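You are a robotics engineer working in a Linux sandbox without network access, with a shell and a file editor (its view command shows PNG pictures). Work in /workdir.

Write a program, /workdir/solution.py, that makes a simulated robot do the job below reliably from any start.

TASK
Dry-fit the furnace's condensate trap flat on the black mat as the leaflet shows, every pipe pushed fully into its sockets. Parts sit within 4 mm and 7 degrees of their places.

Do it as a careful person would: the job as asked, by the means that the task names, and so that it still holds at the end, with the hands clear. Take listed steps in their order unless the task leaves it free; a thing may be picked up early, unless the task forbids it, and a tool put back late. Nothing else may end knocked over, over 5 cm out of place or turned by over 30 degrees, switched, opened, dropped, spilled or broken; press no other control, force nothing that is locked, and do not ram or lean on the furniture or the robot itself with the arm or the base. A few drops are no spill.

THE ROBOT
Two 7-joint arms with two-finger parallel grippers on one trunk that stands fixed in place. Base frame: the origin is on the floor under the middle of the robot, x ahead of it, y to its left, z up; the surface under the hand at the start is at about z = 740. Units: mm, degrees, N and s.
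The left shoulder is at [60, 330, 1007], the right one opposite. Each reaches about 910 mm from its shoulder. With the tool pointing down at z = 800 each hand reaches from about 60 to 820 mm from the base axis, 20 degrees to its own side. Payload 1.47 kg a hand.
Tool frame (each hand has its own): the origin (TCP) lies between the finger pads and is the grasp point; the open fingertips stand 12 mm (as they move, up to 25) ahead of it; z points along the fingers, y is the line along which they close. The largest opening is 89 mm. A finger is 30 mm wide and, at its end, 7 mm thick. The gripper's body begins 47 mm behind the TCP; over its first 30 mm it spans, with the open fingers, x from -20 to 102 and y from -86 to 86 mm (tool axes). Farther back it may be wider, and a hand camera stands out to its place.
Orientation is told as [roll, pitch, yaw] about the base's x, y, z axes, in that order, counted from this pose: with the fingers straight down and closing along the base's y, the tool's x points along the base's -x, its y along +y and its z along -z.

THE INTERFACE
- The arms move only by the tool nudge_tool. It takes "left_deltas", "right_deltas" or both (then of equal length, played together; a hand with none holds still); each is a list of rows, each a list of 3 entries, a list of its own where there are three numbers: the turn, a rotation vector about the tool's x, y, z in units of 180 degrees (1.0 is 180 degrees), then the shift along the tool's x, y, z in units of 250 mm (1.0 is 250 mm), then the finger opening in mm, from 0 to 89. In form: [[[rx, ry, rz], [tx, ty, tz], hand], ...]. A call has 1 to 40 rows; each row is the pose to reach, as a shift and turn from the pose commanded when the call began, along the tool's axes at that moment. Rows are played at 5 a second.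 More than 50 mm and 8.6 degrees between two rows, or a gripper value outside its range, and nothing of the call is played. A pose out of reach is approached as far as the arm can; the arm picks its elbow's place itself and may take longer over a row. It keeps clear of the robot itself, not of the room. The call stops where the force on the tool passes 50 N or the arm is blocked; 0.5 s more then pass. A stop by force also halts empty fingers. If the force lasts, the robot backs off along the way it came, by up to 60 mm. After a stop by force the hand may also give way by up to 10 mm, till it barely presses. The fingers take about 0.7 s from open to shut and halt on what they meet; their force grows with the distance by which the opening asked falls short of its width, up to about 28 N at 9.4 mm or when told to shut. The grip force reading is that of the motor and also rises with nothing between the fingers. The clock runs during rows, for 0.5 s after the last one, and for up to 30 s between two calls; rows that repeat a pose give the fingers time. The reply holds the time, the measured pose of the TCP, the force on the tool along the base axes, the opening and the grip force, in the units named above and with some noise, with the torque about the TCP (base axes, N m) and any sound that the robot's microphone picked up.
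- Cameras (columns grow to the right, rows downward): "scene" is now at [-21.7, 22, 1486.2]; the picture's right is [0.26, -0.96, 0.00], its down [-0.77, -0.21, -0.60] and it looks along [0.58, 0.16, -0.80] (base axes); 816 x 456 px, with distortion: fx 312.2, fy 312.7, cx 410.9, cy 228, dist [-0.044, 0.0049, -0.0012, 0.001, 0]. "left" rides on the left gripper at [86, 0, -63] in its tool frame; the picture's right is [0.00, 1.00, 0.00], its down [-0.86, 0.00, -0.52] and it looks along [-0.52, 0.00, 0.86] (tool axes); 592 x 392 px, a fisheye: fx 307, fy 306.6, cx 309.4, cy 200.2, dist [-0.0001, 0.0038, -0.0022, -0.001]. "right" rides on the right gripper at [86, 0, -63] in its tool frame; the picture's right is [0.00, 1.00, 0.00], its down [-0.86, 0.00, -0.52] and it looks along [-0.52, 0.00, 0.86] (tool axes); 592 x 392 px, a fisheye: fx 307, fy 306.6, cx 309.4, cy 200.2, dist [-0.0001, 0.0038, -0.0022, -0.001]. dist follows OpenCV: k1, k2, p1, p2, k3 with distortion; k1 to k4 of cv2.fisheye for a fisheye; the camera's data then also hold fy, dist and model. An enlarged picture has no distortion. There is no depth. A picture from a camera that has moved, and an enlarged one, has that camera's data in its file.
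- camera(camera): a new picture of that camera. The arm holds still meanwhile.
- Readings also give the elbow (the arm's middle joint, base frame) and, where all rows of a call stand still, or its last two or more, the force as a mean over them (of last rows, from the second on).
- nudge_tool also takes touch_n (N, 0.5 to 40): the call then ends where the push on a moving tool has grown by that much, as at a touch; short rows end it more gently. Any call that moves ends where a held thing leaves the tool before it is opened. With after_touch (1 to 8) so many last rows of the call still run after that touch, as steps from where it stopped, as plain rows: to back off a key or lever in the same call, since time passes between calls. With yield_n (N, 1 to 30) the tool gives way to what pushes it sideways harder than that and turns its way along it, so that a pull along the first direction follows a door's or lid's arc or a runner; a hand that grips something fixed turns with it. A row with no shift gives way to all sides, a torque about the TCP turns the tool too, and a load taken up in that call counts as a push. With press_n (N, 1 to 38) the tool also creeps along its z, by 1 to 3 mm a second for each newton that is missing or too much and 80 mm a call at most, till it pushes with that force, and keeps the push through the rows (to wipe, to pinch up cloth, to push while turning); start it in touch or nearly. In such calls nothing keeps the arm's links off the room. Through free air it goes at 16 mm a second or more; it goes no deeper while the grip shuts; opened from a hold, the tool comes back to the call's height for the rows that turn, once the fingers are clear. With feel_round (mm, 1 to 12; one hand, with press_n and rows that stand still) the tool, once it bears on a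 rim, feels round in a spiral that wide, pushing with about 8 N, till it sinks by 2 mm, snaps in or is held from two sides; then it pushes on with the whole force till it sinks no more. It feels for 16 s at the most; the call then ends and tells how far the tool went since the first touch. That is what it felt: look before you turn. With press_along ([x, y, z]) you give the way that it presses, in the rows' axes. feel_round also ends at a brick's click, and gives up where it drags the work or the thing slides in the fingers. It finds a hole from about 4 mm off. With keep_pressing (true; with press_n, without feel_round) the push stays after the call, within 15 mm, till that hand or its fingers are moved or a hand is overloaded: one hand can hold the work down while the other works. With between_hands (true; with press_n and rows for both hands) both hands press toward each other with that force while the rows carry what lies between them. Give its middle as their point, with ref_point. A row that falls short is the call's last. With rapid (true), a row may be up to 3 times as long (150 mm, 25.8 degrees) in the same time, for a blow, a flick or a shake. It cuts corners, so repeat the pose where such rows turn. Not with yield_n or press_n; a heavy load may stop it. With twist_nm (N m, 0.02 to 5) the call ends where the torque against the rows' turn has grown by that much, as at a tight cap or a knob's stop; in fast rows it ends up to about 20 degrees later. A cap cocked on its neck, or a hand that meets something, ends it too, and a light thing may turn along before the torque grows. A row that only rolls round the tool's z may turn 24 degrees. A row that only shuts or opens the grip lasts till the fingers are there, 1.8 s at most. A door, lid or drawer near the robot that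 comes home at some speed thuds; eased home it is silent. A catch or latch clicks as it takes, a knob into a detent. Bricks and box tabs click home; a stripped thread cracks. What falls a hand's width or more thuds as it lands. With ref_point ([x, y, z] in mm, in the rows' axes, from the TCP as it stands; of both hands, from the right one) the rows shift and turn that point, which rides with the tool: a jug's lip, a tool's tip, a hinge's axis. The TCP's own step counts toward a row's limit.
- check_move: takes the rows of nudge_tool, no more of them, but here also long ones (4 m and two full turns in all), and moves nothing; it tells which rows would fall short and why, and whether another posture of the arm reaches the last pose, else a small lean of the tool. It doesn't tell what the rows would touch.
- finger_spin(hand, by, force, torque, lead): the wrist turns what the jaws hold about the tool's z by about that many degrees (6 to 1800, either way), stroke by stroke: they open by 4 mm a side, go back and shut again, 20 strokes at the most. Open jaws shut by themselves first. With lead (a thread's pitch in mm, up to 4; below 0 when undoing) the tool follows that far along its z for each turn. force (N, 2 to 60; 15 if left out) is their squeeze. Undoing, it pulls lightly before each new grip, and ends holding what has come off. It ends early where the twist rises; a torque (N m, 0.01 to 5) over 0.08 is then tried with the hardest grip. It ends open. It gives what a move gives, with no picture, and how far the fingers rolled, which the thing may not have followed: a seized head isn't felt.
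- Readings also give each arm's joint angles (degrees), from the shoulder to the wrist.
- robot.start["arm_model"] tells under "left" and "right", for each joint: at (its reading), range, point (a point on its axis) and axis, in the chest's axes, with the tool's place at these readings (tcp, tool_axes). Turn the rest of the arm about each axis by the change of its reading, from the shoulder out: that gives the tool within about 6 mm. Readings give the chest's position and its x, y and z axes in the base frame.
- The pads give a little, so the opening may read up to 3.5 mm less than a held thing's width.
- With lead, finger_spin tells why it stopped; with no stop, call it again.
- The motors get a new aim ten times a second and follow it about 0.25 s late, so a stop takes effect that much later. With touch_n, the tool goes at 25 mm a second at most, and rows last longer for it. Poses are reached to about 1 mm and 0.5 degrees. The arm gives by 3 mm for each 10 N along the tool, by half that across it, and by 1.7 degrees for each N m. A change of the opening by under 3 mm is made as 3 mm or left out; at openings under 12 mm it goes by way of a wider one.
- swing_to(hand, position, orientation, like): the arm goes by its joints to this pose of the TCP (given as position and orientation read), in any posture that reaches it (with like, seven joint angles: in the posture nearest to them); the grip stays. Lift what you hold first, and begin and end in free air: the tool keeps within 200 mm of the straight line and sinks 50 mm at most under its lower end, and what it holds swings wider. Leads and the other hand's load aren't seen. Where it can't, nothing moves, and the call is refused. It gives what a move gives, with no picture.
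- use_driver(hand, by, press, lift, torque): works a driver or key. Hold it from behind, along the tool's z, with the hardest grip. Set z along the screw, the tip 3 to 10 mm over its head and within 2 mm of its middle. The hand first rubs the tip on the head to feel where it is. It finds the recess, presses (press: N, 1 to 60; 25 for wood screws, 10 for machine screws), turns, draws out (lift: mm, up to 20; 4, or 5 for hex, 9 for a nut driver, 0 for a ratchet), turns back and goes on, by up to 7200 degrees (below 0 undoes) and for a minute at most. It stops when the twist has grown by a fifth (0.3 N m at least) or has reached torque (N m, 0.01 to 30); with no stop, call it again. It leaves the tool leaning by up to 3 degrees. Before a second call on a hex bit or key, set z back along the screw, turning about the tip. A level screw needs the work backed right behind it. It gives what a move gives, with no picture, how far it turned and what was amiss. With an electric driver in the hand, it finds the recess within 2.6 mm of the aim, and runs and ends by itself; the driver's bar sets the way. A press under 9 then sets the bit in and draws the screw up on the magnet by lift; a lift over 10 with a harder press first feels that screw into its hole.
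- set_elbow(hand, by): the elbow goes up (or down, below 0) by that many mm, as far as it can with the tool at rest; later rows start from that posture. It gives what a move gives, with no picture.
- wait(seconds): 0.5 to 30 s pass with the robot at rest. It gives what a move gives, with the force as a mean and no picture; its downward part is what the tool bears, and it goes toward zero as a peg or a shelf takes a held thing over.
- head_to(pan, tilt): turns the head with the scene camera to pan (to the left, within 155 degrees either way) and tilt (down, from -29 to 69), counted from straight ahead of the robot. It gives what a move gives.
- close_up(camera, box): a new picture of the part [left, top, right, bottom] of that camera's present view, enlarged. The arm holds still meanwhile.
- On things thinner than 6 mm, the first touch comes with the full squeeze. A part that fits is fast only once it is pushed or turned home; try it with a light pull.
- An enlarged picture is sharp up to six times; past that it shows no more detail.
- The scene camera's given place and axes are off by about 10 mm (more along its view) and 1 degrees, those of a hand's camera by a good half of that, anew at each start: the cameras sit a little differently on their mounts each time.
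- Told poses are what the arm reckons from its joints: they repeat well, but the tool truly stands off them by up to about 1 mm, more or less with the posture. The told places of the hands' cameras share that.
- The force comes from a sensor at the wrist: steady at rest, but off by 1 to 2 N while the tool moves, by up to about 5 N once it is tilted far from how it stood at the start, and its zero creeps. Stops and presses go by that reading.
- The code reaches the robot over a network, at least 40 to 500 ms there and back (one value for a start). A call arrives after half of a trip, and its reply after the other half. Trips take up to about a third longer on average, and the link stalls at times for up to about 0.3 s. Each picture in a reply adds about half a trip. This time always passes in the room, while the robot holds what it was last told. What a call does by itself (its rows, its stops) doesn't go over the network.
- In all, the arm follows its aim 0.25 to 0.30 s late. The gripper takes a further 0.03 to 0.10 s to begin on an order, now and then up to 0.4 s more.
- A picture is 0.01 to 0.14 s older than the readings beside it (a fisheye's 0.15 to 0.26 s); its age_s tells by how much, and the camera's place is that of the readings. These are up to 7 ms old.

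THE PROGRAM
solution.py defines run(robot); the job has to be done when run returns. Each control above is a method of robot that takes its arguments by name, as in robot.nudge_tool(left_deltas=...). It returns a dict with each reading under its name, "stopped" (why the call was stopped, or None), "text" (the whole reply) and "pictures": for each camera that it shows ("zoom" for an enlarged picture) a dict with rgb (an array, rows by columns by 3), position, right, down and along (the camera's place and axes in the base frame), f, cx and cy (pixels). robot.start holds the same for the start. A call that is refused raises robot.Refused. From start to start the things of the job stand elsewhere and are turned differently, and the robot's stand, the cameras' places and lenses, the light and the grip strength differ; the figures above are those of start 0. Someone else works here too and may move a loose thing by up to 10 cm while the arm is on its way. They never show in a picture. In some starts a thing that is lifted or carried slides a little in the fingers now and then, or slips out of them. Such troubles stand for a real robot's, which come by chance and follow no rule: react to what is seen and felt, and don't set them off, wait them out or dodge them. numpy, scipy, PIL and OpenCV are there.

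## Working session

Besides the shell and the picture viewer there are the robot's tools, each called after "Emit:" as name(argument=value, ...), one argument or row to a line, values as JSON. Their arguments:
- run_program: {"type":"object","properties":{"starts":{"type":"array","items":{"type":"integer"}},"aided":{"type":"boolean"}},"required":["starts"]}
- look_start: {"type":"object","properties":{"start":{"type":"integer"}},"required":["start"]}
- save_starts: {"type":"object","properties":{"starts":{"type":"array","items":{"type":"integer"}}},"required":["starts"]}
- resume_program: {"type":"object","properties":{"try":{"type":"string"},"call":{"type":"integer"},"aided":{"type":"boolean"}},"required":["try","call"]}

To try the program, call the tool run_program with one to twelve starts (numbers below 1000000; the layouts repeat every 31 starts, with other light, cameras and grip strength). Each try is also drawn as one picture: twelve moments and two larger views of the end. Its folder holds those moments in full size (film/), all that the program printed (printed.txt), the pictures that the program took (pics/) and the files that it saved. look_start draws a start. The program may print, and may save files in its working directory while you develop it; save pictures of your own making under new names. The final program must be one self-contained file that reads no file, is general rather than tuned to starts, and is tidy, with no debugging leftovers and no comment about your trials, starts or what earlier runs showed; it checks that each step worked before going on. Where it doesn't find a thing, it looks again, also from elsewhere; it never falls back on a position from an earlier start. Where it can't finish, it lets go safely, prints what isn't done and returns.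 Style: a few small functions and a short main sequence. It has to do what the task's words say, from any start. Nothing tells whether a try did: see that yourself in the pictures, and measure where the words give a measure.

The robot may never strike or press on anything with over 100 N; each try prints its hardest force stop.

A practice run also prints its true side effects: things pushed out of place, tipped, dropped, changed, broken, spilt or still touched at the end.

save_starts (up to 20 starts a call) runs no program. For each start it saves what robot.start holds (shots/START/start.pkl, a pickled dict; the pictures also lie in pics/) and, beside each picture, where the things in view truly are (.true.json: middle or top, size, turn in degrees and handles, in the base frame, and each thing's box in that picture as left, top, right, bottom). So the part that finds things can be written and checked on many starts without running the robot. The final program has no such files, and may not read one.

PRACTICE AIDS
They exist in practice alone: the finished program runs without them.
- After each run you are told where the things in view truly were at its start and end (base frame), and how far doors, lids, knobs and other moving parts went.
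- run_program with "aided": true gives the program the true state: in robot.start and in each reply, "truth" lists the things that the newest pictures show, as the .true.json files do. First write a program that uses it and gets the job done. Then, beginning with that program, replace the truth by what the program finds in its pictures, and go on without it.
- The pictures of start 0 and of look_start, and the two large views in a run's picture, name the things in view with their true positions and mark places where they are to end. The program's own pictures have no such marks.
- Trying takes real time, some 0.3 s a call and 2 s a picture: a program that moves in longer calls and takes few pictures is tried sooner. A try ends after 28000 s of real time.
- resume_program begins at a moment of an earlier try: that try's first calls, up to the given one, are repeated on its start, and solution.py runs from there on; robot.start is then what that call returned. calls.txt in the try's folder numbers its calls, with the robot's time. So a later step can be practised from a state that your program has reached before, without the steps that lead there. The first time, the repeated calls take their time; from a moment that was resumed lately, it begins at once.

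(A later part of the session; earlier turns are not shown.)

Emit:
run_program(
  starts=[16,17,18,19,20,21,22,23,24,25,26,27],
)

```text
start 16: the program ran to its end; ended at 2384 s after 1021 calls; force stops 0; side effects: none; picture: runs/034_start16/film.png
truly, at the start (base frame, mm): grey trap tee middle [597.0, -170.0, 757.0], turned -43.0 degrees; long drain pipe middle [428.0, 390.0, 753.0], turned -88.0 degrees; trap elbow middle [445.0, -168.0, 757.0], turned 168.0 degrees; short drain pipe middle [660.0, 183.0, 753.0], turned -99.0 degrees; trap elbow middle [343.0, -411.0, 757.0], turned 41.0 degrees; medium drain pipe middle [418.0, 182.0, 753.0], turned -106.0 degrees; white trap tee middle [675.0, -395.0, 757.0], turned -21.0 degrees; medium drain pipe middle [473.0, 246.0, 753.0], turned -96.0 degrees; short drain pipe middle [549.0, 322.0, 753.0], turned -80.0 degrees; hose barb middle [454.0, -362.0, 757.0], turned -99.0 degrees; short drain pipe middle [649.0, 401.0, 753.0], turned -67.0 degrees; cleanout cap middle [503.0, -239.0, 757.0], turned -53.0 degrees; short drain pipe middle [624.0, 314.0, 753.0], turned -30.0 degrees; threaded adapter middle [562.0, -365.0, 757.0], turned -79.0 degrees; leaflet middle [760.0, -75.0, 873.0], turned -90.0 degrees
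truly, at the end (base frame, mm): grey trap tee middle [518.0, 54.0, 757.0], turned 90.0 degrees; long drain pipe middle [435.0, 44.0, 756.0], turned -90.0 degrees; trap elbow middle [363.0, 35.0, 757.0], turned -89.0 degrees; short drain pipe middle [354.0, -3.0, 756.0], turned -179.0 degrees; trap elbow middle [364.0, -41.0, 757.0], turned 0.0 degrees; medium drain pipe middle [416.0, -51.0, 756.0], turned -90.0 degrees; white trap tee middle [478.0, -60.0, 757.0], turned -90.0 degrees; medium drain pipe middle [541.0, -51.0, 755.0], turned 90.0 degrees; short drain pipe middle [479.0, -98.0, 756.0], turned -180.0 degrees; hose barb middle [479.0, -133.0, 757.0], turned 123.0 degrees; short drain pipe middle [565.0, 44.0, 756.0], turned -90.0 degrees; cleanout cap middle [588.0, 44.0, 757.0], turned 90.0 degrees; short drain pipe middle [518.0, 91.0, 756.0], turned -3.0 degrees; threaded adapter middle [518.0, 125.0, 757.0], turned 176.0 degrees

start 17: the program ran to its end; ended at 2264 s after 1053 calls; force stops 0; side effects: none; picture: runs/034_start17/film.png
truly, at the start (base frame, mm): grey trap tee middle [722.0, 42.0, 757.0], turned -45.0 degrees; long drain pipe middle [565.0, 326.0, 753.0], turned -100.0 degrees; trap elbow middle [786.0, -123.0, 757.0], turned 90.0 degrees; short drain pipe middle [679.0, 179.0, 753.0], turned -70.0 degrees; trap elbow middle [554.0, -271.0, 757.0], turned 51.0 degrees; medium drain pipe middle [569.0, 249.0, 753.0], turned -89.0 degrees; white trap tee middle [601.0, -144.0, 757.0], turned 159.0 degrees; medium drain pipe middle [566.0, 131.0, 753.0], turned -127.0 degrees; short drain pipe middle [683.0, 242.0, 753.0], turned -77.0 degrees; hose barb middle [687.0, -351.0, 757.0], turned -99.0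 degrees; short drain pipe middle [816.0, 322.0, 753.0], turned -88.0 degrees; cleanout cap middle [726.0, -257.0, 757.0], turned -80.0 degrees; short drain pipe middle [746.0, 165.0, 753.0], turned -5.0 degrees; threaded adapter middle [808.0, -325.0, 757.0], turned -66.0 degrees
truly, at the end (base frame, mm): grey trap tee middle [646.0, 52.0, 757.0], turned 90.0 degrees; long drain pipe middle [564.0, 42.0, 756.0], turned -90.0 degrees; trap elbow middle [491.0, -44.0, 757.0], turned -1.0 degrees; short drain pipe middle [481.0, -6.0, 756.0], turned 179.0 degrees; trap elbow middle [491.0, 32.0, 757.0], turned -90.0 degrees; medium drain pipe middle [668.0, -52.0, 755.0], turned -89.0 degrees; white trap tee middle [606.0, -62.0, 757.0], turned -89.0 degrees; medium drain pipe middle [543.0, -53.0, 756.0], turned -89.0 degrees; short drain pipe middle [646.0, 90.0, 756.0], turned 0.0 degrees; hose barb middle [607.0, -135.0, 757.0], turned 90.0 degrees; short drain pipe middle [694.0, 43.0, 756.0], turned -89.0 degrees; cleanout cap middle [717.0, 43.0, 757.0], turned -90.0 degrees; short drain pipe middle [606.0, -100.0, 756.0], turned 0.0 degrees; threaded adapter middle [645.0, 123.0, 757.0], turned 85.0 degrees

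start 18: the program ran to its end; ended at 2273 s after 1041 calls; force stops 0; side effects: none; picture: runs/034_start18/film.png
truly, at the start (base frame, mm): grey trap tee middle [791.0, -63.0, 757.0], turned 93.0 degrees; long drain pipe middle [424.0, 471.0, 753.0], turned -89.0 degrees; trap elbow middle [568.0, -33.0, 757.0], turned 74.0 degrees; short drain pipe middle [637.0, 235.0, 753.0], turned -99.0 degrees; trap elbow middle [425.0, -104.0, 757.0], turned -82.0 degrees; medium drain pipe middle [405.0, 420.0, 753.0], turned -100.0 degrees; white trap tee middle [495.0, 128.0, 757.0], turned -154.0 degrees; medium drain pipe middle [445.0, 302.0, 753.0], turned -125.0 degrees; short drain pipe middle [560.0, 370.0, 753.0], turned -66.0 degrees; hose barb middle [429.0, -289.0, 757.0], turned -115.0 degrees; short drain pipe middle [562.0, 458.0, 753.0], turned -51.0 degrees; cleanout cap middle [736.0, -177.0, 757.0], turned -87.0 degrees; short drain pipe middle [720.0, 252.0, 753.0], turned 10.0 degrees; threaded adapter middle [571.0, -142.0, 757.0], turned -86.0 degrees
truly, at the end (base frame, mm): grey trap tee middle [541.0, 55.0, 757.0], turned 89.0 degrees; long drain pipe middle [458.0, 46.0, 756.0], turned -91.0 degrees; trap elbow middle [384.0, -38.0, 757.0], turned -1.0 degrees; short drain pipe middle [375.0, -1.0, 756.0], turned 179.0 degrees; trap elbow middle [385.0, 37.0, 757.0], turned -90.0 degrees; medium drain pipe middle [562.0, -49.0, 755.0], turned -91.0 degrees; white trap tee middle [498.0, -58.0, 757.0], turned -90.0 degrees; medium drain pipe middle [436.0, -48.0, 756.0], turned -90.0 degrees; short drain pipe middle [541.0, 93.0, 756.0], turned 178.0 degrees; hose barb middle [497.0, -130.0, 757.0], turned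 -85.0 degrees; short drain pipe middle [588.0, 45.0, 756.0], turned -90.0 degrees; cleanout cap middle [612.0, 45.0, 757.0], turned -91.0 degrees; short drain pipe middle [498.0, -95.0, 756.0], turned 179.0 degrees; threaded adapter middle [543.0, 127.0, 757.0], turned 83.0 degrees

start 19: the program ran to its end; ended at 1991 s after 984 calls; force stops 0; side effects: none; picture: runs/034_start19/film.png
truly, at the start (base frame, mm): grey trap tee middle [600.0, 76.0, 757.0], turned 11.0 degrees; long drain pipe middle [448.0, 405.0, 753.0], turned -115.0 degrees; trap elbow middle [516.0, 141.0, 757.0], turned -125.0 degrees; short drain pipe middle [657.0, 168.0, 753.0], turned -96.0 degrees; trap elbow middle [573.0, -36.0, 757.0], turned 47.0 degrees; medium drain pipe middle [408.0, 309.0, 753.0], turned -76.0 degrees; white trap tee middle [427.0, -96.0, 757.0], turned 115.0 degrees; medium drain pipe middle [482.0, 237.0, 753.0], turned -109.0 degrees; short drain pipe middle [509.0, 326.0, 753.0], turned -111.0 degrees; hose barb middle [583.0, -356.0, 757.0], turned -89.0 degrees; short drain pipe middle [690.0, 353.0, 753.0], turned -115.0 degrees; cleanout cap middle [723.0, -163.0, 757.0], turned -81.0 degrees; short drain pipe middle [650.0, 253.0, 753.0], turned -2.0 degrees; threaded adapter middle [572.0, -233.0, 757.0], turned -79.0 degrees
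truly, at the end (base frame, mm): grey trap tee middle [550.0, 53.0, 757.0], turned 93.0 degrees; long drain pipe middle [468.0, 40.0, 756.0], turned -87.0 degrees; trap elbow middle [397.0, 26.0, 757.0], turned -87.0 degrees; short drain pipe middle [518.0, -99.0, 756.0], turned -177.0 degrees; trap elbow middle [401.0, -49.0, 757.0], turned 4.0 degrees; medium drain pipe middle [579.0, -49.0, 755.0], turned -87.0 degrees; white trap tee middle [516.0, -62.0, 757.0], turned -88.0 degrees; medium drain pipe middle [454.0, -55.0, 756.0], turned -87.0 degrees; short drain pipe middle [389.0, -12.0, 756.0], turned -176.0 degrees; hose barb middle [520.0, -134.0, 757.0], turned 98.0 degrees; short drain pipe middle [597.0, 46.0, 756.0], turned -87.0 degrees; cleanout cap middle [621.0, 47.0, 757.0], turned -87.0 degrees; short drain pipe middle [548.0, 91.0, 756.0], turned 178.0 degrees; threaded adapter middle [547.0, 125.0, 757.0], turned 90.0 degrees

start 20: the program ran to its end; ended at 1856 s after 850 calls; force stops 0; side effects: none; picture: runs/034_start20/film.png
truly, at the start (base frame, mm): grey trap tee middle [574.0, 151.0, 757.0], turned -112.0 degrees; long drain pipe middle [473.0, 523.0, 753.0], turned -85.0 degrees; trap elbow middle [569.0, -107.0, 757.0], turned 46.0 degrees; short drain pipe middle [680.0, 299.0, 753.0], turned -85.0 degrees; trap elbow middle [518.0, -389.0, 757.0], turned -109.0 degrees; medium drain pipe middle [489.0, 441.0, 753.0], turned -92.0 degrees; white trap tee middle [402.0, -239.0, 757.0], turned -76.0 degrees; medium drain pipe middle [465.0, 220.0, 753.0], turned -76.0 degrees; short drain pipe middle [611.0, 400.0, 753.0], turned -123.0 degrees; hose barb middle [621.0, -332.0, 757.0], turned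 -105.0 degrees; short drain pipe middle [609.0, 476.0, 753.0], turned -101.0 degrees; cleanout cap middle [746.0, -145.0, 757.0], turned -81.0 degrees; short drain pipe middle [676.0, 412.0, 753.0], turned 7.0 degrees; threaded adapter middle [707.0, -298.0, 757.0], turned -112.0 degrees
truly, at the end (base frame, mm): grey trap tee middle [543.0, 55.0, 757.0], turned 91.0 degrees; long drain pipe middle [460.0, 44.0, 756.0], turned -89.0 degrees; trap elbow middle [387.0, 33.0, 757.0], turned -89.0 degrees; short drain pipe middle [379.0, -5.0, 756.0], turned -178.0 degrees; trap elbow middle [390.0, -42.0, 757.0], turned 1.0 degrees; medium drain pipe middle [568.0, -50.0, 755.0], turned -91.0 degrees; white trap tee middle [505.0, -60.0, 757.0], turned -90.0 degrees; medium drain pipe middle [442.0, -51.0, 756.0], turned -89.0 degrees; short drain pipe middle [505.0, -97.0, 756.0], turned -180.0 degrees; hose barb middle [505.0, -133.0, 757.0], turned 92.0 degrees; short drain pipe middle [590.0, 46.0, 756.0], turned -89.0 degrees; cleanout cap middle [613.0, 46.0, 757.0], turned -89.0 degrees; short drain pipe middle [542.0, 92.0, 756.0], turned 178.0 degrees; threaded adapter middle [541.0, 127.0, 757.0], turned 94.0 degrees

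start 21: the program ran to its end; ended at 2047 s after 1013 calls; force stops 0; side effects: none; picture: runs/034_start21/film.png
truly, at the start (base frame, mm): grey trap tee middle [489.0, 319.0, 757.0], turned 180.0 degrees; long drain pipe middle [463.0, 577.0, 753.0], turned -96.0 degrees; trap elbow middle [514.0, 74.0, 757.0], turned 24.0 degrees; short drain pipe middle [585.0, 327.0, 753.0], turned -77.0 degrees; trap elbow middle [500.0, -74.0, 757.0], turned -118.0 degrees; medium drain pipe middle [426.0, 477.0, 753.0], turned -121.0 degrees; white trap tee middle [661.0, 9.0, 757.0], turned 48.0 degrees; medium drain pipe middle [506.0, 402.0, 753.0], turned -76.0 degrees; short drain pipe middle [554.0, 478.0, 753.0], turned -99.0 degrees; hose barb middle [432.0, -252.0, 757.0], turned -72.0 degrees; short drain pipe middle [695.0, 509.0, 753.0], turned -63.0 degrees; cleanout cap middle [697.0, -80.0, 757.0], turned -96.0 degrees; short drain pipe middle [708.0, 388.0, 753.0], turned 7.0 degrees; threaded adapter middle [689.0, -160.0, 757.0], turned -97.0 degrees
truly, at the end (base frame, mm): grey trap tee middle [549.0, 48.0, 757.0], turned 90.0 degrees; long drain pipe middle [467.0, 38.0, 756.0], turned -90.0 degrees; trap elbow middle [395.0, 29.0, 757.0], turned -90.0 degrees; short drain pipe middle [385.0, -9.0, 756.0], turned 179.0 degrees; trap elbow middle [394.0, -46.0, 757.0], turned -1.0 degrees; medium drain pipe middle [572.0, -56.0, 755.0], turned -90.0 degrees; white trap tee middle [508.0, -66.0, 757.0], turned -90.0 degrees; medium drain pipe middle [446.0, -56.0, 756.0], turned -90.0 degrees; short drain pipe middle [549.0, 86.0, 756.0], turned -179.0 degrees; hose barb middle [509.0, -139.0, 757.0], turned 97.0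 degrees; short drain pipe middle [596.0, 38.0, 756.0], turned -90.0 degrees; cleanout cap middle [619.0, 38.0, 757.0], turned -90.0 degrees; short drain pipe middle [509.0, -104.0, 756.0], turned 1.0 degrees; threaded adapter middle [548.0, 120.0, 757.0], turned 101.0 degrees

start 22: the program ran to its end; ended at 4031 s after 1395 calls; force stops 0; side effects: none; picture: runs/034_start22/film.png
truly, at the start (base frame, mm): grey trap tee middle [543.0, 36.0, 757.0], turned 54.0 degrees; long drain pipe middle [424.0, 336.0, 753.0], turned -89.0 degrees; trap elbow middle [524.0, -335.0, 757.0], turned 113.0 degrees; short drain pipe middle [575.0, 189.0, 753.0], turned -68.0 degrees; trap elbow middle [519.0, -230.0, 757.0], turned -138.0 degrees; medium drain pipe middle [430.0, 255.0, 753.0], turned -101.0 degrees; white trap tee middle [540.0, -131.0, 757.0], turned 40.0 degrees; medium drain pipe middle [464.0, 134.0, 753.0], turned -125.0 degrees; short drain pipe middle [651.0, 278.0, 753.0], turned -101.0 degrees; hose barb middle [514.0, -453.0, 757.0], turned -60.0 degrees; short drain pipe middle [563.0, 372.0, 753.0], turned -93.0 degrees; cleanout cap middle [766.0, -210.0, 757.0], turned -96.0 degrees; short drain pipe middle [628.0, 87.0, 753.0], turned -19.0 degrees; threaded adapter middle [633.0, -441.0, 757.0], turned -57.0 degrees
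truly, at the end (base frame, mm): grey trap tee middle [542.0, 61.0, 757.0], turned 90.0 degrees; long drain pipe middle [460.0, 51.0, 756.0], turned -90.0 degrees; trap elbow middle [387.0, -34.0, 757.0], turned -1.0 degrees; short drain pipe middle [378.0, 4.0, 756.0], turned -180.0 degrees; trap elbow middle [387.0, 42.0, 757.0], turned -90.0 degrees; medium drain pipe middle [439.0, -44.0, 756.0], turned -90.0 degrees; white trap tee middle [501.0, -54.0, 757.0], turned -91.0 degrees; medium drain pipe middle [564.0, -46.0, 755.0], turned -91.0 degrees; short drain pipe middle [542.0, 98.0, 756.0], turned 178.0 degrees; hose barb middle [514.0, -453.0, 757.0], turned -60.0 degrees; short drain pipe middle [589.0, 51.0, 756.0], turned -91.0 degrees; cleanout cap middle [766.0, -210.0, 757.0], turned -96.0 degrees; short drain pipe middle [500.0, -97.0, 755.0], turned 131.0 degrees; threaded adapter middle [543.0, 132.0, 757.0], turned 78.0 degrees
Not done: no way to move the cap. Still to fit: cap, barb.

start 23: the program ran to its end; ended at 1982 s after 942 calls; force stops 0; side effects: none; picture: runs/034_start23/film.png
truly, at the start (base frame, mm): grey trap tee middle [606.0, 195.0, 757.0], turned 79.0 degrees; long drain pipe middle [570.0, 590.0, 753.0], turned -101.0 degrees; trap elbow middle [600.0, 81.0, 757.0], turned -19.0 degrees; short drain pipe middle [618.0, 369.0, 753.0], turned -125.0 degrees; trap elbow middle [540.0, -161.0, 757.0], turned -19.0 degrees; medium drain pipe middle [499.0, 322.0, 753.0], turned -57.0 degrees; white trap tee middle [524.0, -33.0, 757.0], turned -38.0 degrees; medium drain pipe middle [439.0, 396.0, 753.0], turned -77.0 degrees; short drain pipe middle [622.0, 462.0, 753.0], turned -68.0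 degrees; hose barb middle [499.0, -264.0, 757.0], turned -79.0 degrees; short drain pipe middle [602.0, 527.0, 753.0], turned -85.0 degrees; cleanout cap middle [607.0, -79.0, 757.0], turned -55.0 degrees; short drain pipe middle [703.0, 379.0, 753.0], turned -24.0 degrees; threaded adapter middle [716.0, -233.0, 757.0], turned -121.0 degrees; leaflet middle [780.0, 36.0, 873.0], turned -92.0 degrees
truly, at the end (base frame, mm): grey trap tee middle [549.0, 52.0, 757.0], turned 91.0 degrees; long drain pipe middle [467.0, 41.0, 756.0], turned -89.0 degrees; trap elbow middle [395.0, -45.0, 757.0], turned 0.0 degrees; short drain pipe middle [386.0, -7.0, 756.0], turned -180.0 degrees; trap elbow middle [395.0, 30.0, 757.0], turned -89.0 degrees; medium drain pipe middle [448.0, -55.0, 756.0], turned -90.0 degrees; white trap tee middle [510.0, -65.0, 757.0], turned -89.0 degrees; medium drain pipe middle [573.0, -54.0, 755.0], turned 91.0 degrees; short drain pipe middle [548.0, 89.0, 756.0], turned -179.0 degrees; hose barb middle [511.0, -137.0, 757.0], turned 95.0 degrees; short drain pipe middle [596.0, 43.0, 756.0], turned 91.0 degrees; cleanout cap middle [619.0, 43.0, 757.0], turned -89.0 degrees; short drain pipe middle [511.0, -102.0, 756.0], turned 0.0 degrees; threaded adapter middle [548.0, 123.0, 757.0], turned 98.0 degrees

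start 24: the program ran to its end; ended at 2234 s after 1013 calls; force stops 0; side effects: none; picture: runs/034_start24/film.png
truly, at the start (base frame, mm): grey trap tee middle [596.0, 186.0, 757.0], turned 150.0 degrees; long drain pipe middle [512.0, 415.0, 753.0], turned -88.0 degrees; trap elbow middle [608.0, -38.0, 757.0], turned -151.0 degrees; short drain pipe middle [601.0, 271.0, 753.0], turned -89.0 degrees; trap elbow middle [773.0, -154.0, 757.0], turned 84.0 degrees; medium drain pipe middle [465.0, 341.0, 753.0], turned -93.0 degrees; white trap tee middle [485.0, 7.0, 757.0], turned 104.0 degrees; medium drain pipe middle [487.0, 150.0, 753.0], turned -116.0 degrees; short drain pipe middle [625.0, 348.0, 753.0], turned -64.0 degrees; hose barb middle [542.0, -228.0, 757.0], turned -99.0 degrees; short drain pipe middle [634.0, 468.0, 753.0], turned -91.0 degrees; cleanout cap middle [812.0, -225.0, 757.0], turned -70.0 degrees; short drain pipe middle [734.0, 225.0, 753.0], turned -19.0 degrees; threaded adapter middle [652.0, -310.0, 757.0], turned -69.0 degrees
truly, at the end (base frame, mm): grey trap tee middle [598.0, 52.0, 757.0], turned 91.0 degrees; long drain pipe middle [516.0, 41.0, 756.0], turned -89.0 degrees; trap elbow middle [444.0, 29.0, 757.0], turned -88.0 degrees; short drain pipe middle [435.0, -8.0, 756.0], turned -179.0 degrees; trap elbow middle [446.0, -45.0, 757.0], turned 1.0 degrees; medium drain pipe middle [624.0, -51.0, 755.0], turned -89.0 degrees; white trap tee middle [561.0, -61.0, 757.0], turned -89.0 degrees; medium drain pipe middle [499.0, -53.0, 756.0], turned -88.0 degrees; short drain pipe middle [598.0, 91.0, 756.0], turned 0.0 degrees; hose barb middle [562.0, -134.0, 757.0], turned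 87.0 degrees; short drain pipe middle [646.0, 43.0, 756.0], turned -89.0 degrees; cleanout cap middle [669.0, 44.0, 757.0], turned -89.0 degrees; short drain pipe middle [561.0, -99.0, 756.0], turned -178.0 degrees; threaded adapter middle [598.0, 124.0, 757.0], turned 89.0 degrees

start 25: the program ran to its end; ended at 2144 s after 1024 calls; force stops 0; side effects: none; picture: runs/034_start25/film.png
truly, at the start (base frame, mm): grey trap tee middle [482.0, 130.0, 757.0], turned -20.0 degrees; long drain pipe middle [529.0, 579.0, 753.0], turned -66.0 degrees; trap elbow middle [527.0, -121.0, 757.0], turned 29.0 degrees; short drain pipe middle [566.0, 368.0, 753.0], turned -59.0 degrees; trap elbow middle [566.0, -23.0, 757.0], turned 22.0 degrees; medium drain pipe middle [467.0, 486.0, 753.0], turned -82.0 degrees; white trap tee middle [795.0, -1.0, 757.0], turned -79.0 degrees; medium drain pipe middle [457.0, 323.0, 753.0], turned -89.0 degrees; short drain pipe middle [649.0, 441.0, 753.0], turned -66.0 degrees; hose barb middle [525.0, -258.0, 757.0], turned -63.0 degrees; short drain pipe middle [741.0, 532.0, 753.0], turned -121.0 degrees; cleanout cap middle [702.0, -112.0, 757.0], turned -61.0 degrees; short drain pipe middle [815.0, 367.0, 753.0], turned 35.0 degrees; threaded adapter middle [755.0, -190.0, 757.0], turned -114.0 degrees
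truly, at the end (base frame, mm): grey trap tee middle [586.0, 55.0, 757.0], turned 93.0 degrees; long drain pipe middle [505.0, 42.0, 756.0], turned -87.0 degrees; trap elbow middle [433.0, 28.0, 757.0], turned -87.0 degrees; short drain pipe middle [425.0, -10.0, 756.0], turned -178.0 degrees; trap elbow middle [436.0, -47.0, 757.0], turned 1.0 degrees; medium drain pipe middle [614.0, -47.0, 755.0], turned -87.0 degrees; white trap tee middle [552.0, -61.0, 757.0], turned -87.0 degrees; medium drain pipe middle [489.0, -54.0, 756.0], turned -87.0 degrees; short drain pipe middle [586.0, 93.0, 756.0], turned 180.0 degrees; hose barb middle [555.0, -133.0, 757.0], turned 95.0 degrees; short drain pipe middle [634.0, 48.0, 756.0], turned -87.0 degrees; cleanout cap middle [657.0, 49.0, 757.0], turned -87.0 degrees; short drain pipe middle [553.0, -98.0, 756.0], turned -177.0 degrees; threaded adapter middle [586.0, 128.0, 757.0], turned 0.0 degrees

start 26: the program ran to its end; ended at 2306 s after 942 calls; force stops 0; side effects: none; picture: runs/034_start26/film.png
truly, at the start (base frame, mm): grey trap tee middle [577.0, 108.0, 757.0], turned 92.0 degrees; long drain pipe middle [459.0, 491.0, 753.0], turned -94.0 degrees; trap elbow middle [613.0, -401.0, 757.0], turned 81.0 degrees; short drain pipe middle [620.0, 319.0, 753.0], turned -73.0 degrees; trap elbow middle [496.0, -360.0, 757.0], turned -58.0 degrees; medium drain pipe middle [427.0, 400.0, 753.0], turned -80.0 degrees; white trap tee middle [552.0, -95.0, 757.0], turned 102.0 degrees; medium drain pipe middle [510.0, 337.0, 753.0], turned -107.0 degrees; short drain pipe middle [554.0, 424.0, 753.0], turned -58.0 degrees; hose barb middle [585.0, -277.0, 757.0], turned -59.0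 degrees; short drain pipe middle [694.0, 515.0, 753.0], turned -72.0 degrees; cleanout cap middle [647.0, -168.0, 757.0], turned -61.0 degrees; short drain pipe middle [667.0, 396.0, 753.0], turned -11.0 degrees; threaded adapter middle [716.0, -276.0, 757.0], turned -81.0 degrees
truly, at the end (base frame, mm): grey trap tee middle [552.0, 58.0, 757.0], turned 90.0 degrees; long drain pipe middle [470.0, 48.0, 756.0], turned 90.0 degrees; trap elbow middle [396.0, -37.0, 757.0], turned 0.0 degrees; short drain pipe middle [387.0, 0.0, 756.0], turned 178.0 degrees; trap elbow middle [397.0, 38.0, 757.0], turned -90.0 degrees; medium drain pipe middle [574.0, -45.0, 755.0], turned -90.0 degrees; white trap tee middle [511.0, -55.0, 757.0], turned -90.0 degrees; medium drain pipe middle [448.0, -46.0, 756.0], turned -89.0 degrees; short drain pipe middle [551.0, 95.0, 756.0], turned -178.0 degrees; hose barb middle [511.0, -128.0, 757.0], turned 96.0 degrees; short drain pipe middle [599.0, 48.0, 756.0], turned -90.0 degrees; cleanout cap middle [622.0, 48.0, 757.0], turned -90.0 degrees; short drain pipe middle [511.0, -93.0, 756.0], turned -116.0 degrees; threaded adapter middle [550.0, 129.0, 757.0], turned 94.0 degrees

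start 27: the program ran to its end; ended at 2181 s after 1048 calls; force stops 0; side effects: none; picture: runs/034_start27/film.png
truly, at the start (base frame, mm): grey trap tee middle [479.0, -153.0, 757.0], turned -62.0 degrees; long drain pipe middle [439.0, 447.0, 753.0], turned -109.0 degrees; trap elbow middle [594.0, -140.0, 757.0], turned 119.0 degrees; short drain pipe middle [559.0, 199.0, 753.0], turned -60.0 degrees; trap elbow middle [605.0, -51.0, 757.0], turned 36.0 degrees; medium drain pipe middle [470.0, 364.0, 753.0], turned -119.0 degrees; white trap tee middle [440.0, -294.0, 757.0], turned 59.0 degrees; medium drain pipe middle [454.0, 256.0, 753.0], turned -128.0 degrees; short drain pipe middle [616.0, 340.0, 753.0], turned -59.0 degrees; hose barb middle [535.0, -364.0, 757.0], turned -80.0 degrees; short drain pipe middle [747.0, 396.0, 753.0], turned -72.0 degrees; cleanout cap middle [645.0, -257.0, 757.0], turned -88.0 degrees; short drain pipe middle [686.0, 186.0, 753.0], turned -27.0 degrees; threaded adapter middle [683.0, -336.0, 757.0], turned -124.0 degrees
truly, at the end (base frame, mm): grey trap tee middle [545.0, 59.0, 757.0], turned 91.0 degrees; long drain pipe middle [463.0, 47.0, 756.0], turned -88.0 degrees; trap elbow middle [391.0, -40.0, 757.0], turned 0.0 degrees; short drain pipe middle [381.0, -3.0, 756.0], turned -180.0 degrees; trap elbow middle [391.0, 35.0, 757.0], turned -88.0 degrees; medium drain pipe middle [569.0, -47.0, 755.0], turned -89.0 degrees; white trap tee middle [506.0, -58.0, 757.0], turned -89.0 degrees; medium drain pipe middle [444.0, -49.0, 756.0], turned -89.0 degrees; short drain pipe middle [544.0, 97.0, 756.0], turned 1.0 degrees; hose barb middle [507.0, -130.0, 757.0], turned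 87.0 degrees; short drain pipe middle [592.0, 50.0, 756.0], turned -89.0 degrees; cleanout cap middle [616.0, 50.0, 757.0], turned -89.0 degrees; short drain pipe middle [507.0, -95.0, 756.0], turned 175.0 degrees; threaded adapter middle [543.0, 131.0, 757.0], turned 89.0 degrees
```

```bash
cd /workdir; ls runs/034_start22 runs/034_start22/film | tr '\n' ' '; echo; ls runs/034_start22/pics | tail -4; grep -rl "grey trap tee" runs/034_start22 | head; tail -n 3 runs/034_start22/calls.txt | cut -c1-200; cat runs/034_start22/printed.txt
```

```text
runs/034_start22: calls.txt film film.png pics printed.txt solution.py  runs/034_start22/film: 00_0s.png 01_91s.png 02_240s.png 03_380s.png 04_590s.png 05_912s.png 06_1392s.png 07_1723s.png 08_2127s.png 09_2626s.png 10_3427s.png 11_4031s.png 
994_left.json
994_left.png
996_left.json
996_left.png
1393 4018.0 s camera
1394 4029.0 s nudge_tool
1395 4030.6 s swing_to
Not done: no way to move the cap. Still to fit: cap, barb.
```

View /workdir/runs/034_start22/film.png

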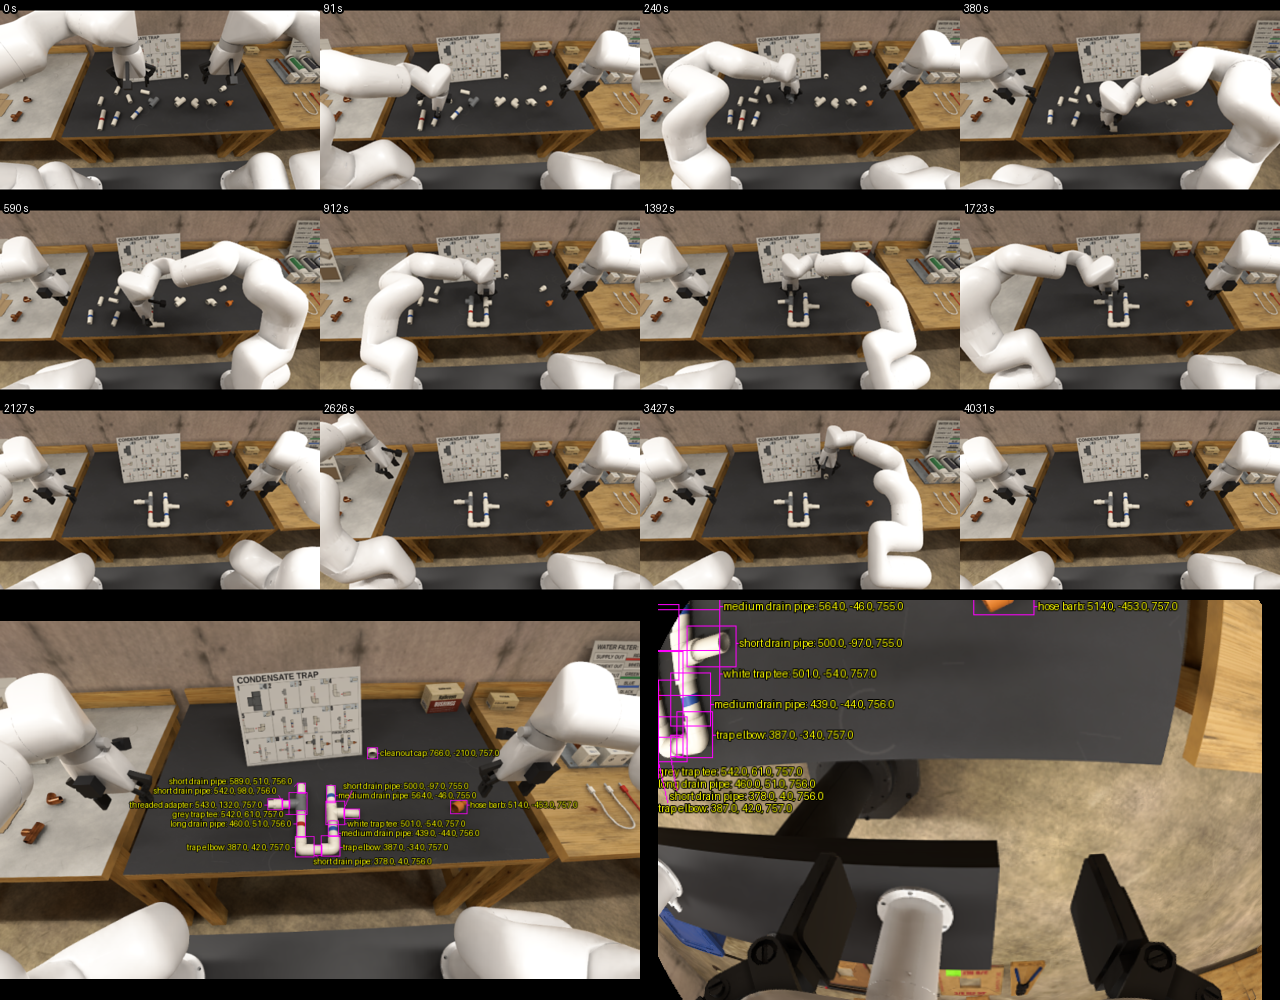

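```bash
cd /workdir; ls; ls runs | tail -20; wc -l p_*.py; cat runs/034_start22/printed.txt | tail -20; ls runs/034_start22/pics | head -50
```

```text
__pycache__
build.sh
exp.py
lib0.py
old
p_arm.py
p_dev.py
p_geom.py
p_job.py
p_plan.py
p_vision.py
pics
runs
shots
solution.py
start0
tmp
033_start67
033_start69
033_start71
033_start73
033_start74
033_start76
033_start77
033_start96
034_start16
034_start17
034_start18
034_start19
034_start20
034_start21
034_start22
034_start23
034_start24
034_start25
034_start26
034_start27
  155 p_arm.py
  110 p_dev.py
  156 p_geom.py
  638 p_job.py
  273 p_plan.py
  265 p_vision.py
 1597 total
Not done: no way to move the cap. Still to fit: cap, barb.
000_left.json
000_left.png
000_right.json
000_right.png
000_scene.json
000_scene.png
008_left.json
008_left.png
010_left.json
010_left.png
013_left.json
013_left.png
015_left.json
015_left.png
018_left.json
018_left.png
022_right.json
022_right.png
024_right.json
024_right.png
027_right.json
027_right.png
029_right.json
029_right.png
032_right.json
032_right.png
036_left.json
036_left.png
038_left.json
038_left.png
041_left.json
041_left.png
045_right.json
045_right.png
048_right.json
048_right.png
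050_right.json
050_right.png
054_left.json
054_left.png
056_left.json
056_left.png
071_left.json
071_left.png
074_left.json
074_left.png
091_left.json
091_left.png
093_left.json
093_left.png
```

```bash
cd /workdir; cat p_plan.py
```

```text
# ---------------------------------------------------------------- the leaflet's steps
# In the trap's frame: where each part sits, the number of the step whose part takes it, the way it
# is pushed, and the spot at the far end of that straight run where the other hand backs it.

Step = namedtuple("Step", "kind place host push backstop")
STEPS = [
    Step("grey tee", (0, 0, 90), None, 0, (36, 0)),
    Step("long pipe", (-82, 0, 0), 0, 0, (36, 0)),
    Step("elbow", (-164, 0, -90), 1, 0, (36, 0)),
    Step("short pipe", (-164, -47, 90), 2, 90, (-164, 13.2)),
    Step("elbow", (-164, -94, 0), 3, 90, (-164, 13.2)),
    Step("medium pipe", (-102, -94, 0), 4, 180, (-177.2, -94)),
    Step("white tee", (-40, -94, -90), 5, 180, (-177.2, -94)),
    Step("short pipe", (-40, -141, -90), 6, 90, (-40, -77.4)),
    Step("medium pipe", (22, -94, 0), 6, 180, (-177.2, -94)),
    Step("short pipe", (0, 47, 90), 0, -90, (0, -16.6)),
    Step("short pipe", (47, 0, 0), 0, 180, (-177.2, 0)),
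    Step("adapter", (0, 70, 90), 9, -90, (0, -16.6)),
    Step("cap", (70, 0, 0), 10, 180, (-177.2, 0)),
    Step("barb", (-40, -164, -90), 7, 90, (-40, -77.4)),
]
RUN_ENDS = [STEPS[number] for number in (4, 8, 11, 12, 13)]
TRAP_MIDDLE = (-50, -48)
STAGING_GAP = SOCKET_DEPTH + 11
PLAY = 0.042  # the slope at which a pipe hangs in its socket, unless its end rests on the mat
PINCH_AT = 22.0  # how far behind its free end a pipe is gripped to tip it level


def seated(trap, step, gap=0.0):
    """The step's part in the trap, or drawn out of its seat by gap."""
    back = np.r_[gap * unit(step.push), 0]
    return Part(step.kind, compose(trap, step.place - back), fitted=gap < SOCKET_DEPTH)


def frame_of(part, step):
    """The pose that the trap would have if this part of a step sat exactly in its place."""
    return compose(part.pose, invert(np.array(step.place, float)))


def host_of(step):
    return None if step.host is None else STEPS[step.host]


def is_pipe(step):
    return step.kind.endswith("pipe")


def line_of(part, step):
    """The pose of a step's part, turned to face the way that it is pushed."""
    return part.pose + (0, 0, step.push - step.place[2])


def ends(step):
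    """How far the step's part reaches behind and ahead of its origin, along the push."""
    along = np.vstack(seated(np.zeros(3), step).pieces())[:, :2] @ unit(step.push)
    return np.array([along.min(), along.max()]) - step.place[:2] @ unit(step.push)


def on_line(trap, step, along):
    """The point that lies this far ahead of the step's seat."""
    return transform(line_of(seated(trap, step), step), (along, 0))


def offset(trap, step, part):
    """How far a part lies out of its seat, to the left of it, and turned from it."""
    along, aside, spin = compose(invert(line_of(seated(trap, step), step)), line_of(part, step))
    return np.array([-along, aside, wrap(spin)])


# ---------------------------------------------------------------- planning

LIFT = 45.0


class Table:
    """A map of the mat, and of the leaflet and whatever else stands behind it."""
    ORIGIN, SHAPE, CELL = np.array([220.0, -800.0]), (340, 640), 2.5

    def __init__(self, views):
        xy = grid(self.ORIGIN, self.SHAPE, self.CELL)
        dark, seen = np.zeros((2, *self.SHAPE))
        for view in views:
            light, shown = view.sample(view.light, xy, MAT_Z), view.shows(xy, MAT_Z)
            dark += shown & (light < 1.5 * np.percentile(light[shown & (view.slant(xy) < 35)], 35))
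            seen += shown
        beside_robot = np.abs(np.abs(xy[0, :, 1]) - 290) < 160
        share = dark[:, beside_robot].sum(axis=1) / (seen[:, beside_robot].sum(axis=1) + 1)
        self.near_edge = xy[np.argmax(gaussian_filter1d(share, 2, order=1)[:120]), 0, 0]
        labels = cv2.connectedComponents(np.uint8(2 * dark >= seen))[1]
        mat = np.uint8(labels == np.argmax(np.bincount(labels[labels > 0])))
        mat = cv2.morphologyEx(mat, cv2.MORPH_CLOSE, np.ones((27, 27)))
        mat = cv2.morphologyEx(np.pad(mat, 1), cv2.MORPH_OPEN, np.ones((41, 41)))[1:-1, 1:-1] > 0
        behind = xy[:, 0, 0] > self.near_edge + 180
        self.from_edge = distance_transform_edt(mat & (xy[..., 0] >= self.near_edge)) * self.CELL
        wall = np.uint8(~mat & np.outer(behind, self.from_edge[np.argmax(behind)] > 60))
        corners = cv2.dilate(wall, np.ones((19, 19))) & (labels == 0)
        wall = cv2.dilate(wall | corners, np.ones((1, 23)))
        self.from_wall = (distance_transform_edt(1 - wall) - wall.cumsum(axis=0)) * self.CELL

    def read(self, image, points):
        return map_coordinates(image, ((points[:, :2] - self.ORIGIN) / self.CELL).T, order=1, mode="nearest")

    def on_mat(self, part):
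        """How far the part lies inside the mat's rim."""
        return self.read(self.from_edge, np.vstack(part.pieces())).min()

    def headroom(self, pose):
        """How far a hand stays from the leaflet, which leans back."""
        points = tool_points(pose, BODY)
        return (self.read(self.from_wall, points) + 0.4 * (points[:, 2] - MAT_Z)).min()

    def room(self, parts):
        """A function that tells how far each of some points lies from these parts."""
        taken = footprint([piece for part in parts for piece in part.pieces()], self.ORIGIN, self.SHAPE, self.CELL)
        distances = cv2.distanceTransform(1 - taken, cv2.DIST_L2, 5) * self.CELL
        return lambda points: self.read(distances, points)

    def strain(self, hand, pose):
        """A cost that grows as a pose nears the arm's limits or the leaflet, and is infinite beyond."""
        twist = hand.twist(pose)
        margins = np.array([hand.slack(pose) - 8, 2 * (160 - abs(twist)), 2 * (40 - pose[4] * unit(twist)[0]),
                            2 * (self.headroom(pose) - 6)])
        return np.inf if margins.min() < 0 else np.sum(np.maximum(40 - margins, 0) ** 2) / 40 + hand.aversion(pose)


def finger_points(pose, opening):
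    """The outline of the fingers up to the height of the parts."""
    return tool_points(pose, np.array([(x, side * (opening / 2 + y), z) for side in (1, -1) for z in (24, -8)
                                       for x in (-15, 0, 15) for y in (0, FINGER_THICKNESS)]))


def pick_and_place(part, goal, grip, flip, lean):
    """The hand's poses that take a part and lay it down. A tipped one is turned back till it will settle flat."""
    x, y, closing, width = grip
    back = round(np.clip(0.85 * part.pitch, -70, 70))
    poses, depths = [], []
    for state, tilt in (part, lean), (Part(part.kind, goal, pitch=part.pitch - back), lean + back * np.sign(flip)):
        held = state.point(x, y)
        poses.append(low_pose(held[:2], held[2], state.pose[2] + closing + flip, tilt, width))
        depths.append((poses[-1][2] - held[2]) / unit(tilt)[0])
    return [np.r_[tool_points(pose, np.array([0, 0, depth - max(depths)])), pose[3:]]
            for pose, depth in zip(poses, depths)]


Carry = namedtuple("Carry", "cost hand width pick place goal")


def carries(table, hands, part, goal, room):
    """The ways to take a part and lay it down at a pose, best first."""
    kind, ways = KINDS[part.kind], []
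    grips = kind.grips[:1 if part.pitch else None]
    for grip, flip, lean, twin in product(grips, (90, -90), (0, -10, 10, -20, 20, -28), range(0, 360, kind.twin)):
        pick, place = pick_and_place(part, goal + (0, 0, twin), grip, flip, lean)
        gaps = np.array([room(finger_points(pose, grip[3] + 12)).min() for pose in (pick, place)])
        if gaps.min() < 1 or not -50 <= place[4] <= 20:
            continue
        for hand in hands:
            strain = table.strain(hand, pick) + table.strain(hand, place) + 3 * np.maximum(8 - gaps, 0).sum()
            effort = abs(hand.twist(place) - hand.twist(pick)) / 20 - hand.slack(pick) / 30
            cost = strain + effort + abs(place[4]) + 15 * grips.index(grip)
            ways.append(Carry(cost, hand, grip[3], pick, place, goal))
    return sorted((way for way in ways if np.isfinite(way.cost)), key=lambda way: way.cost)


def righting(table, hands, part, room):
    """The best way to tip a part level and lay it down close by. One that stands on end has no direction."""
    spins = [(0, 0, spin) for spin in (range(0, 360, 45) if abs(part.pitch) == 90 else (0,))]
    goals = islice(free_poses(table, Part(part.kind, part.pose), room, part.pose[:2]), 40)
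    ways = [way for goal in goals for spin in spins
            for way in carries(table, hands, part.at(part.pose + spin), goal + spin, room)]
    return min(ways, key=lambda way: way.cost, default=None)


def detour(table, way, room):
    """A stop between pick and place that leads round the other parts rather than over them."""
    hand, middle = way.hand, raised((way.pick + way.place) / 2, LIFT)
    twist = (hand.twist(way.pick) + hand.twist(way.place)) / 2

    def cost(stop):
        legs = [np.linspace(end[:2], stop[:2], 30) for end in (way.pick, way.place)]
        lengths = [np.linalg.norm(leg[-1] - leg[0]) * (1 + 8 * np.mean(room(leg) < 30)) for leg in legs]
        return sum(lengths) + np.ptp(lengths) / 100 + table.strain(hand, stop)

    spots = grid(middle[:2] - 240, (17, 17), 30).reshape(-1, 2)
    spots = [middle[:2], *spots[table.read(table.from_edge, spots) > 70]]
    return min((np.r_[spot, middle[2], bearing(spot - hand.shoulder[:2]) + twist, middle[4]] for spot in spots),
               key=cost)


def free_poses(table, part, room, near):
    """Poses on the mat with room all round the part, the nearest first."""
    spots = grid(np.array([table.near_edge + 60, -520]), (12, 36), 30).reshape(-1, 2)
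    for spot in sorted(spots, key=lambda spot: np.linalg.norm(spot - near)):
        for spin in (0, 45, -45, 90, -90):
            laid = part.at(np.r_[spot, part.pose[2] + spin])
            if table.on_mat(laid) > 40 and room(np.vstack([*laid.pieces(), laid.pose])).min() > 30:
                yield laid.pose


def reach_toward(pose, way):
    """How far the gripper's body stands out from the TCP along a way on the mat."""
    return ((tool_points(pose, BODY)[:, :2] - pose[:2]) @ way).max()


def from_arm(hand, pose, point):
    """How far a point lies from the line of an arm, seen from above."""
    line = np.linspace(hand.shoulder, wrist(pose), 60)
    return np.linalg.norm((line - point)[:, :2], axis=1).min()


class Joint(namedtuple("Joint", "step pusher holder flip lean hold_flip hold_lean")):
    """Which hand does what at a step, and how it stands."""

    def heading(self, trap):
        return trap[2] + self.step.push + self.flip

    def grip(self, part):
        """The pusher's pose across the part's axis."""
        line, kind = line_of(part, self.step), KINDS[part.kind]
        return low_pose(transform(line, (kind.handle, 0)), part.height(), line[2] + self.flip, self.lean,
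                        2 * kind.radius)

    def backing(self, trap, clearance=0.0):
        """The holder's pose with the sides of its fingers at the backstop."""
        push = trap[2] + self.step.push
        behind = FINGER_HALF_WIDTH / np.cos(np.radians(self.hold_lean)) + clearance
        return low_pose(transform(trap, self.step.backstop) + behind * unit(push), AXIS_Z,
                        push + self.hold_flip, self.hold_lean, 0)

    def pinch(self, pipe, level=False):
        """The pusher's grip behind the free end of the host pipe: as it sags, or with the pipe tipped level."""
        host = host_of(self.step)
        line, (rear, front) = line_of(pipe, host), ends(host)
        pose = low_pose(transform(line, (rear + PINCH_AT, 0)), AXIS_Z, line[2] + self.flip, 0, 2 * PIPE_R)
        slope = level * min(PLAY, (FITTING_R - PIPE_R) / (front - rear))
        return pose + (0, 0, slope * (front - rear - PINCH_AT), 0, np.degrees(slope) * unit(self.flip)[0])


def plan_joint(table, hands, trap, step):
    """The roles and postures that keep the hands farthest from each other and from their limits."""
    way = unit(trap[2] + step.push)

    def cost(joint):
        grip, hold = joint.grip(seated(trap, step)), joint.backing(trap)
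        apart = (hold[:2] - grip[:2]) @ way - reach_toward(grip, way) - reach_toward(hold, -way)
        if apart < 12 or (grip[1] - hold[1]) * joint.pusher.side < -60:
            return np.inf
        poses = [joint.grip(seated(trap, step, STAGING_GAP))]
        if host_of(step) and not is_pipe(step):
            poses.append(joint.pinch(seated(trap, host_of(step))))
        strain = sum(table.strain(joint.pusher, pose) for pose in poses) + table.strain(joint.holder, hold)
        passing = min(from_arm(joint.pusher, grip, wrist(hold)), from_arm(joint.holder, hold, wrist(grip)))
        crowding = 1.5 * max(45 - apart, 0) + 3 * max(110 - passing, 0)
        return strain + crowding + abs(joint.lean) + 2 * abs(joint.hold_lean)

    postures = list(product((180, 0), (0, 8, -8, 16), (0, 180), (0, 9, -9)))
    best = min((Joint(step, *pair, *posture) for pair in (hands, hands[::-1]) for posture in postures), key=cost)
    if np.isinf(cost(best)):
        raise Trouble("the hands cannot both get at the joint")
    return best


def building_site(table, hands):
    """Where the trap is built: close by, but with the first elbow on the mat and every joint within reach."""
    nearest = table.near_edge + 220
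    for spare, x, yaw, y in product((5, 0), (max(nearest, 520), nearest), (0, 15, -15), (45, -35, 125, -115, 205)):
        with suppress(Trouble):
            for step in STEPS[:0:-1]:
                plan_joint(table, hands, np.array([x + spare, y, yaw]), step)
            return np.array([x, y, yaw], float)
    raise Trouble("there is no room for the trap")
```

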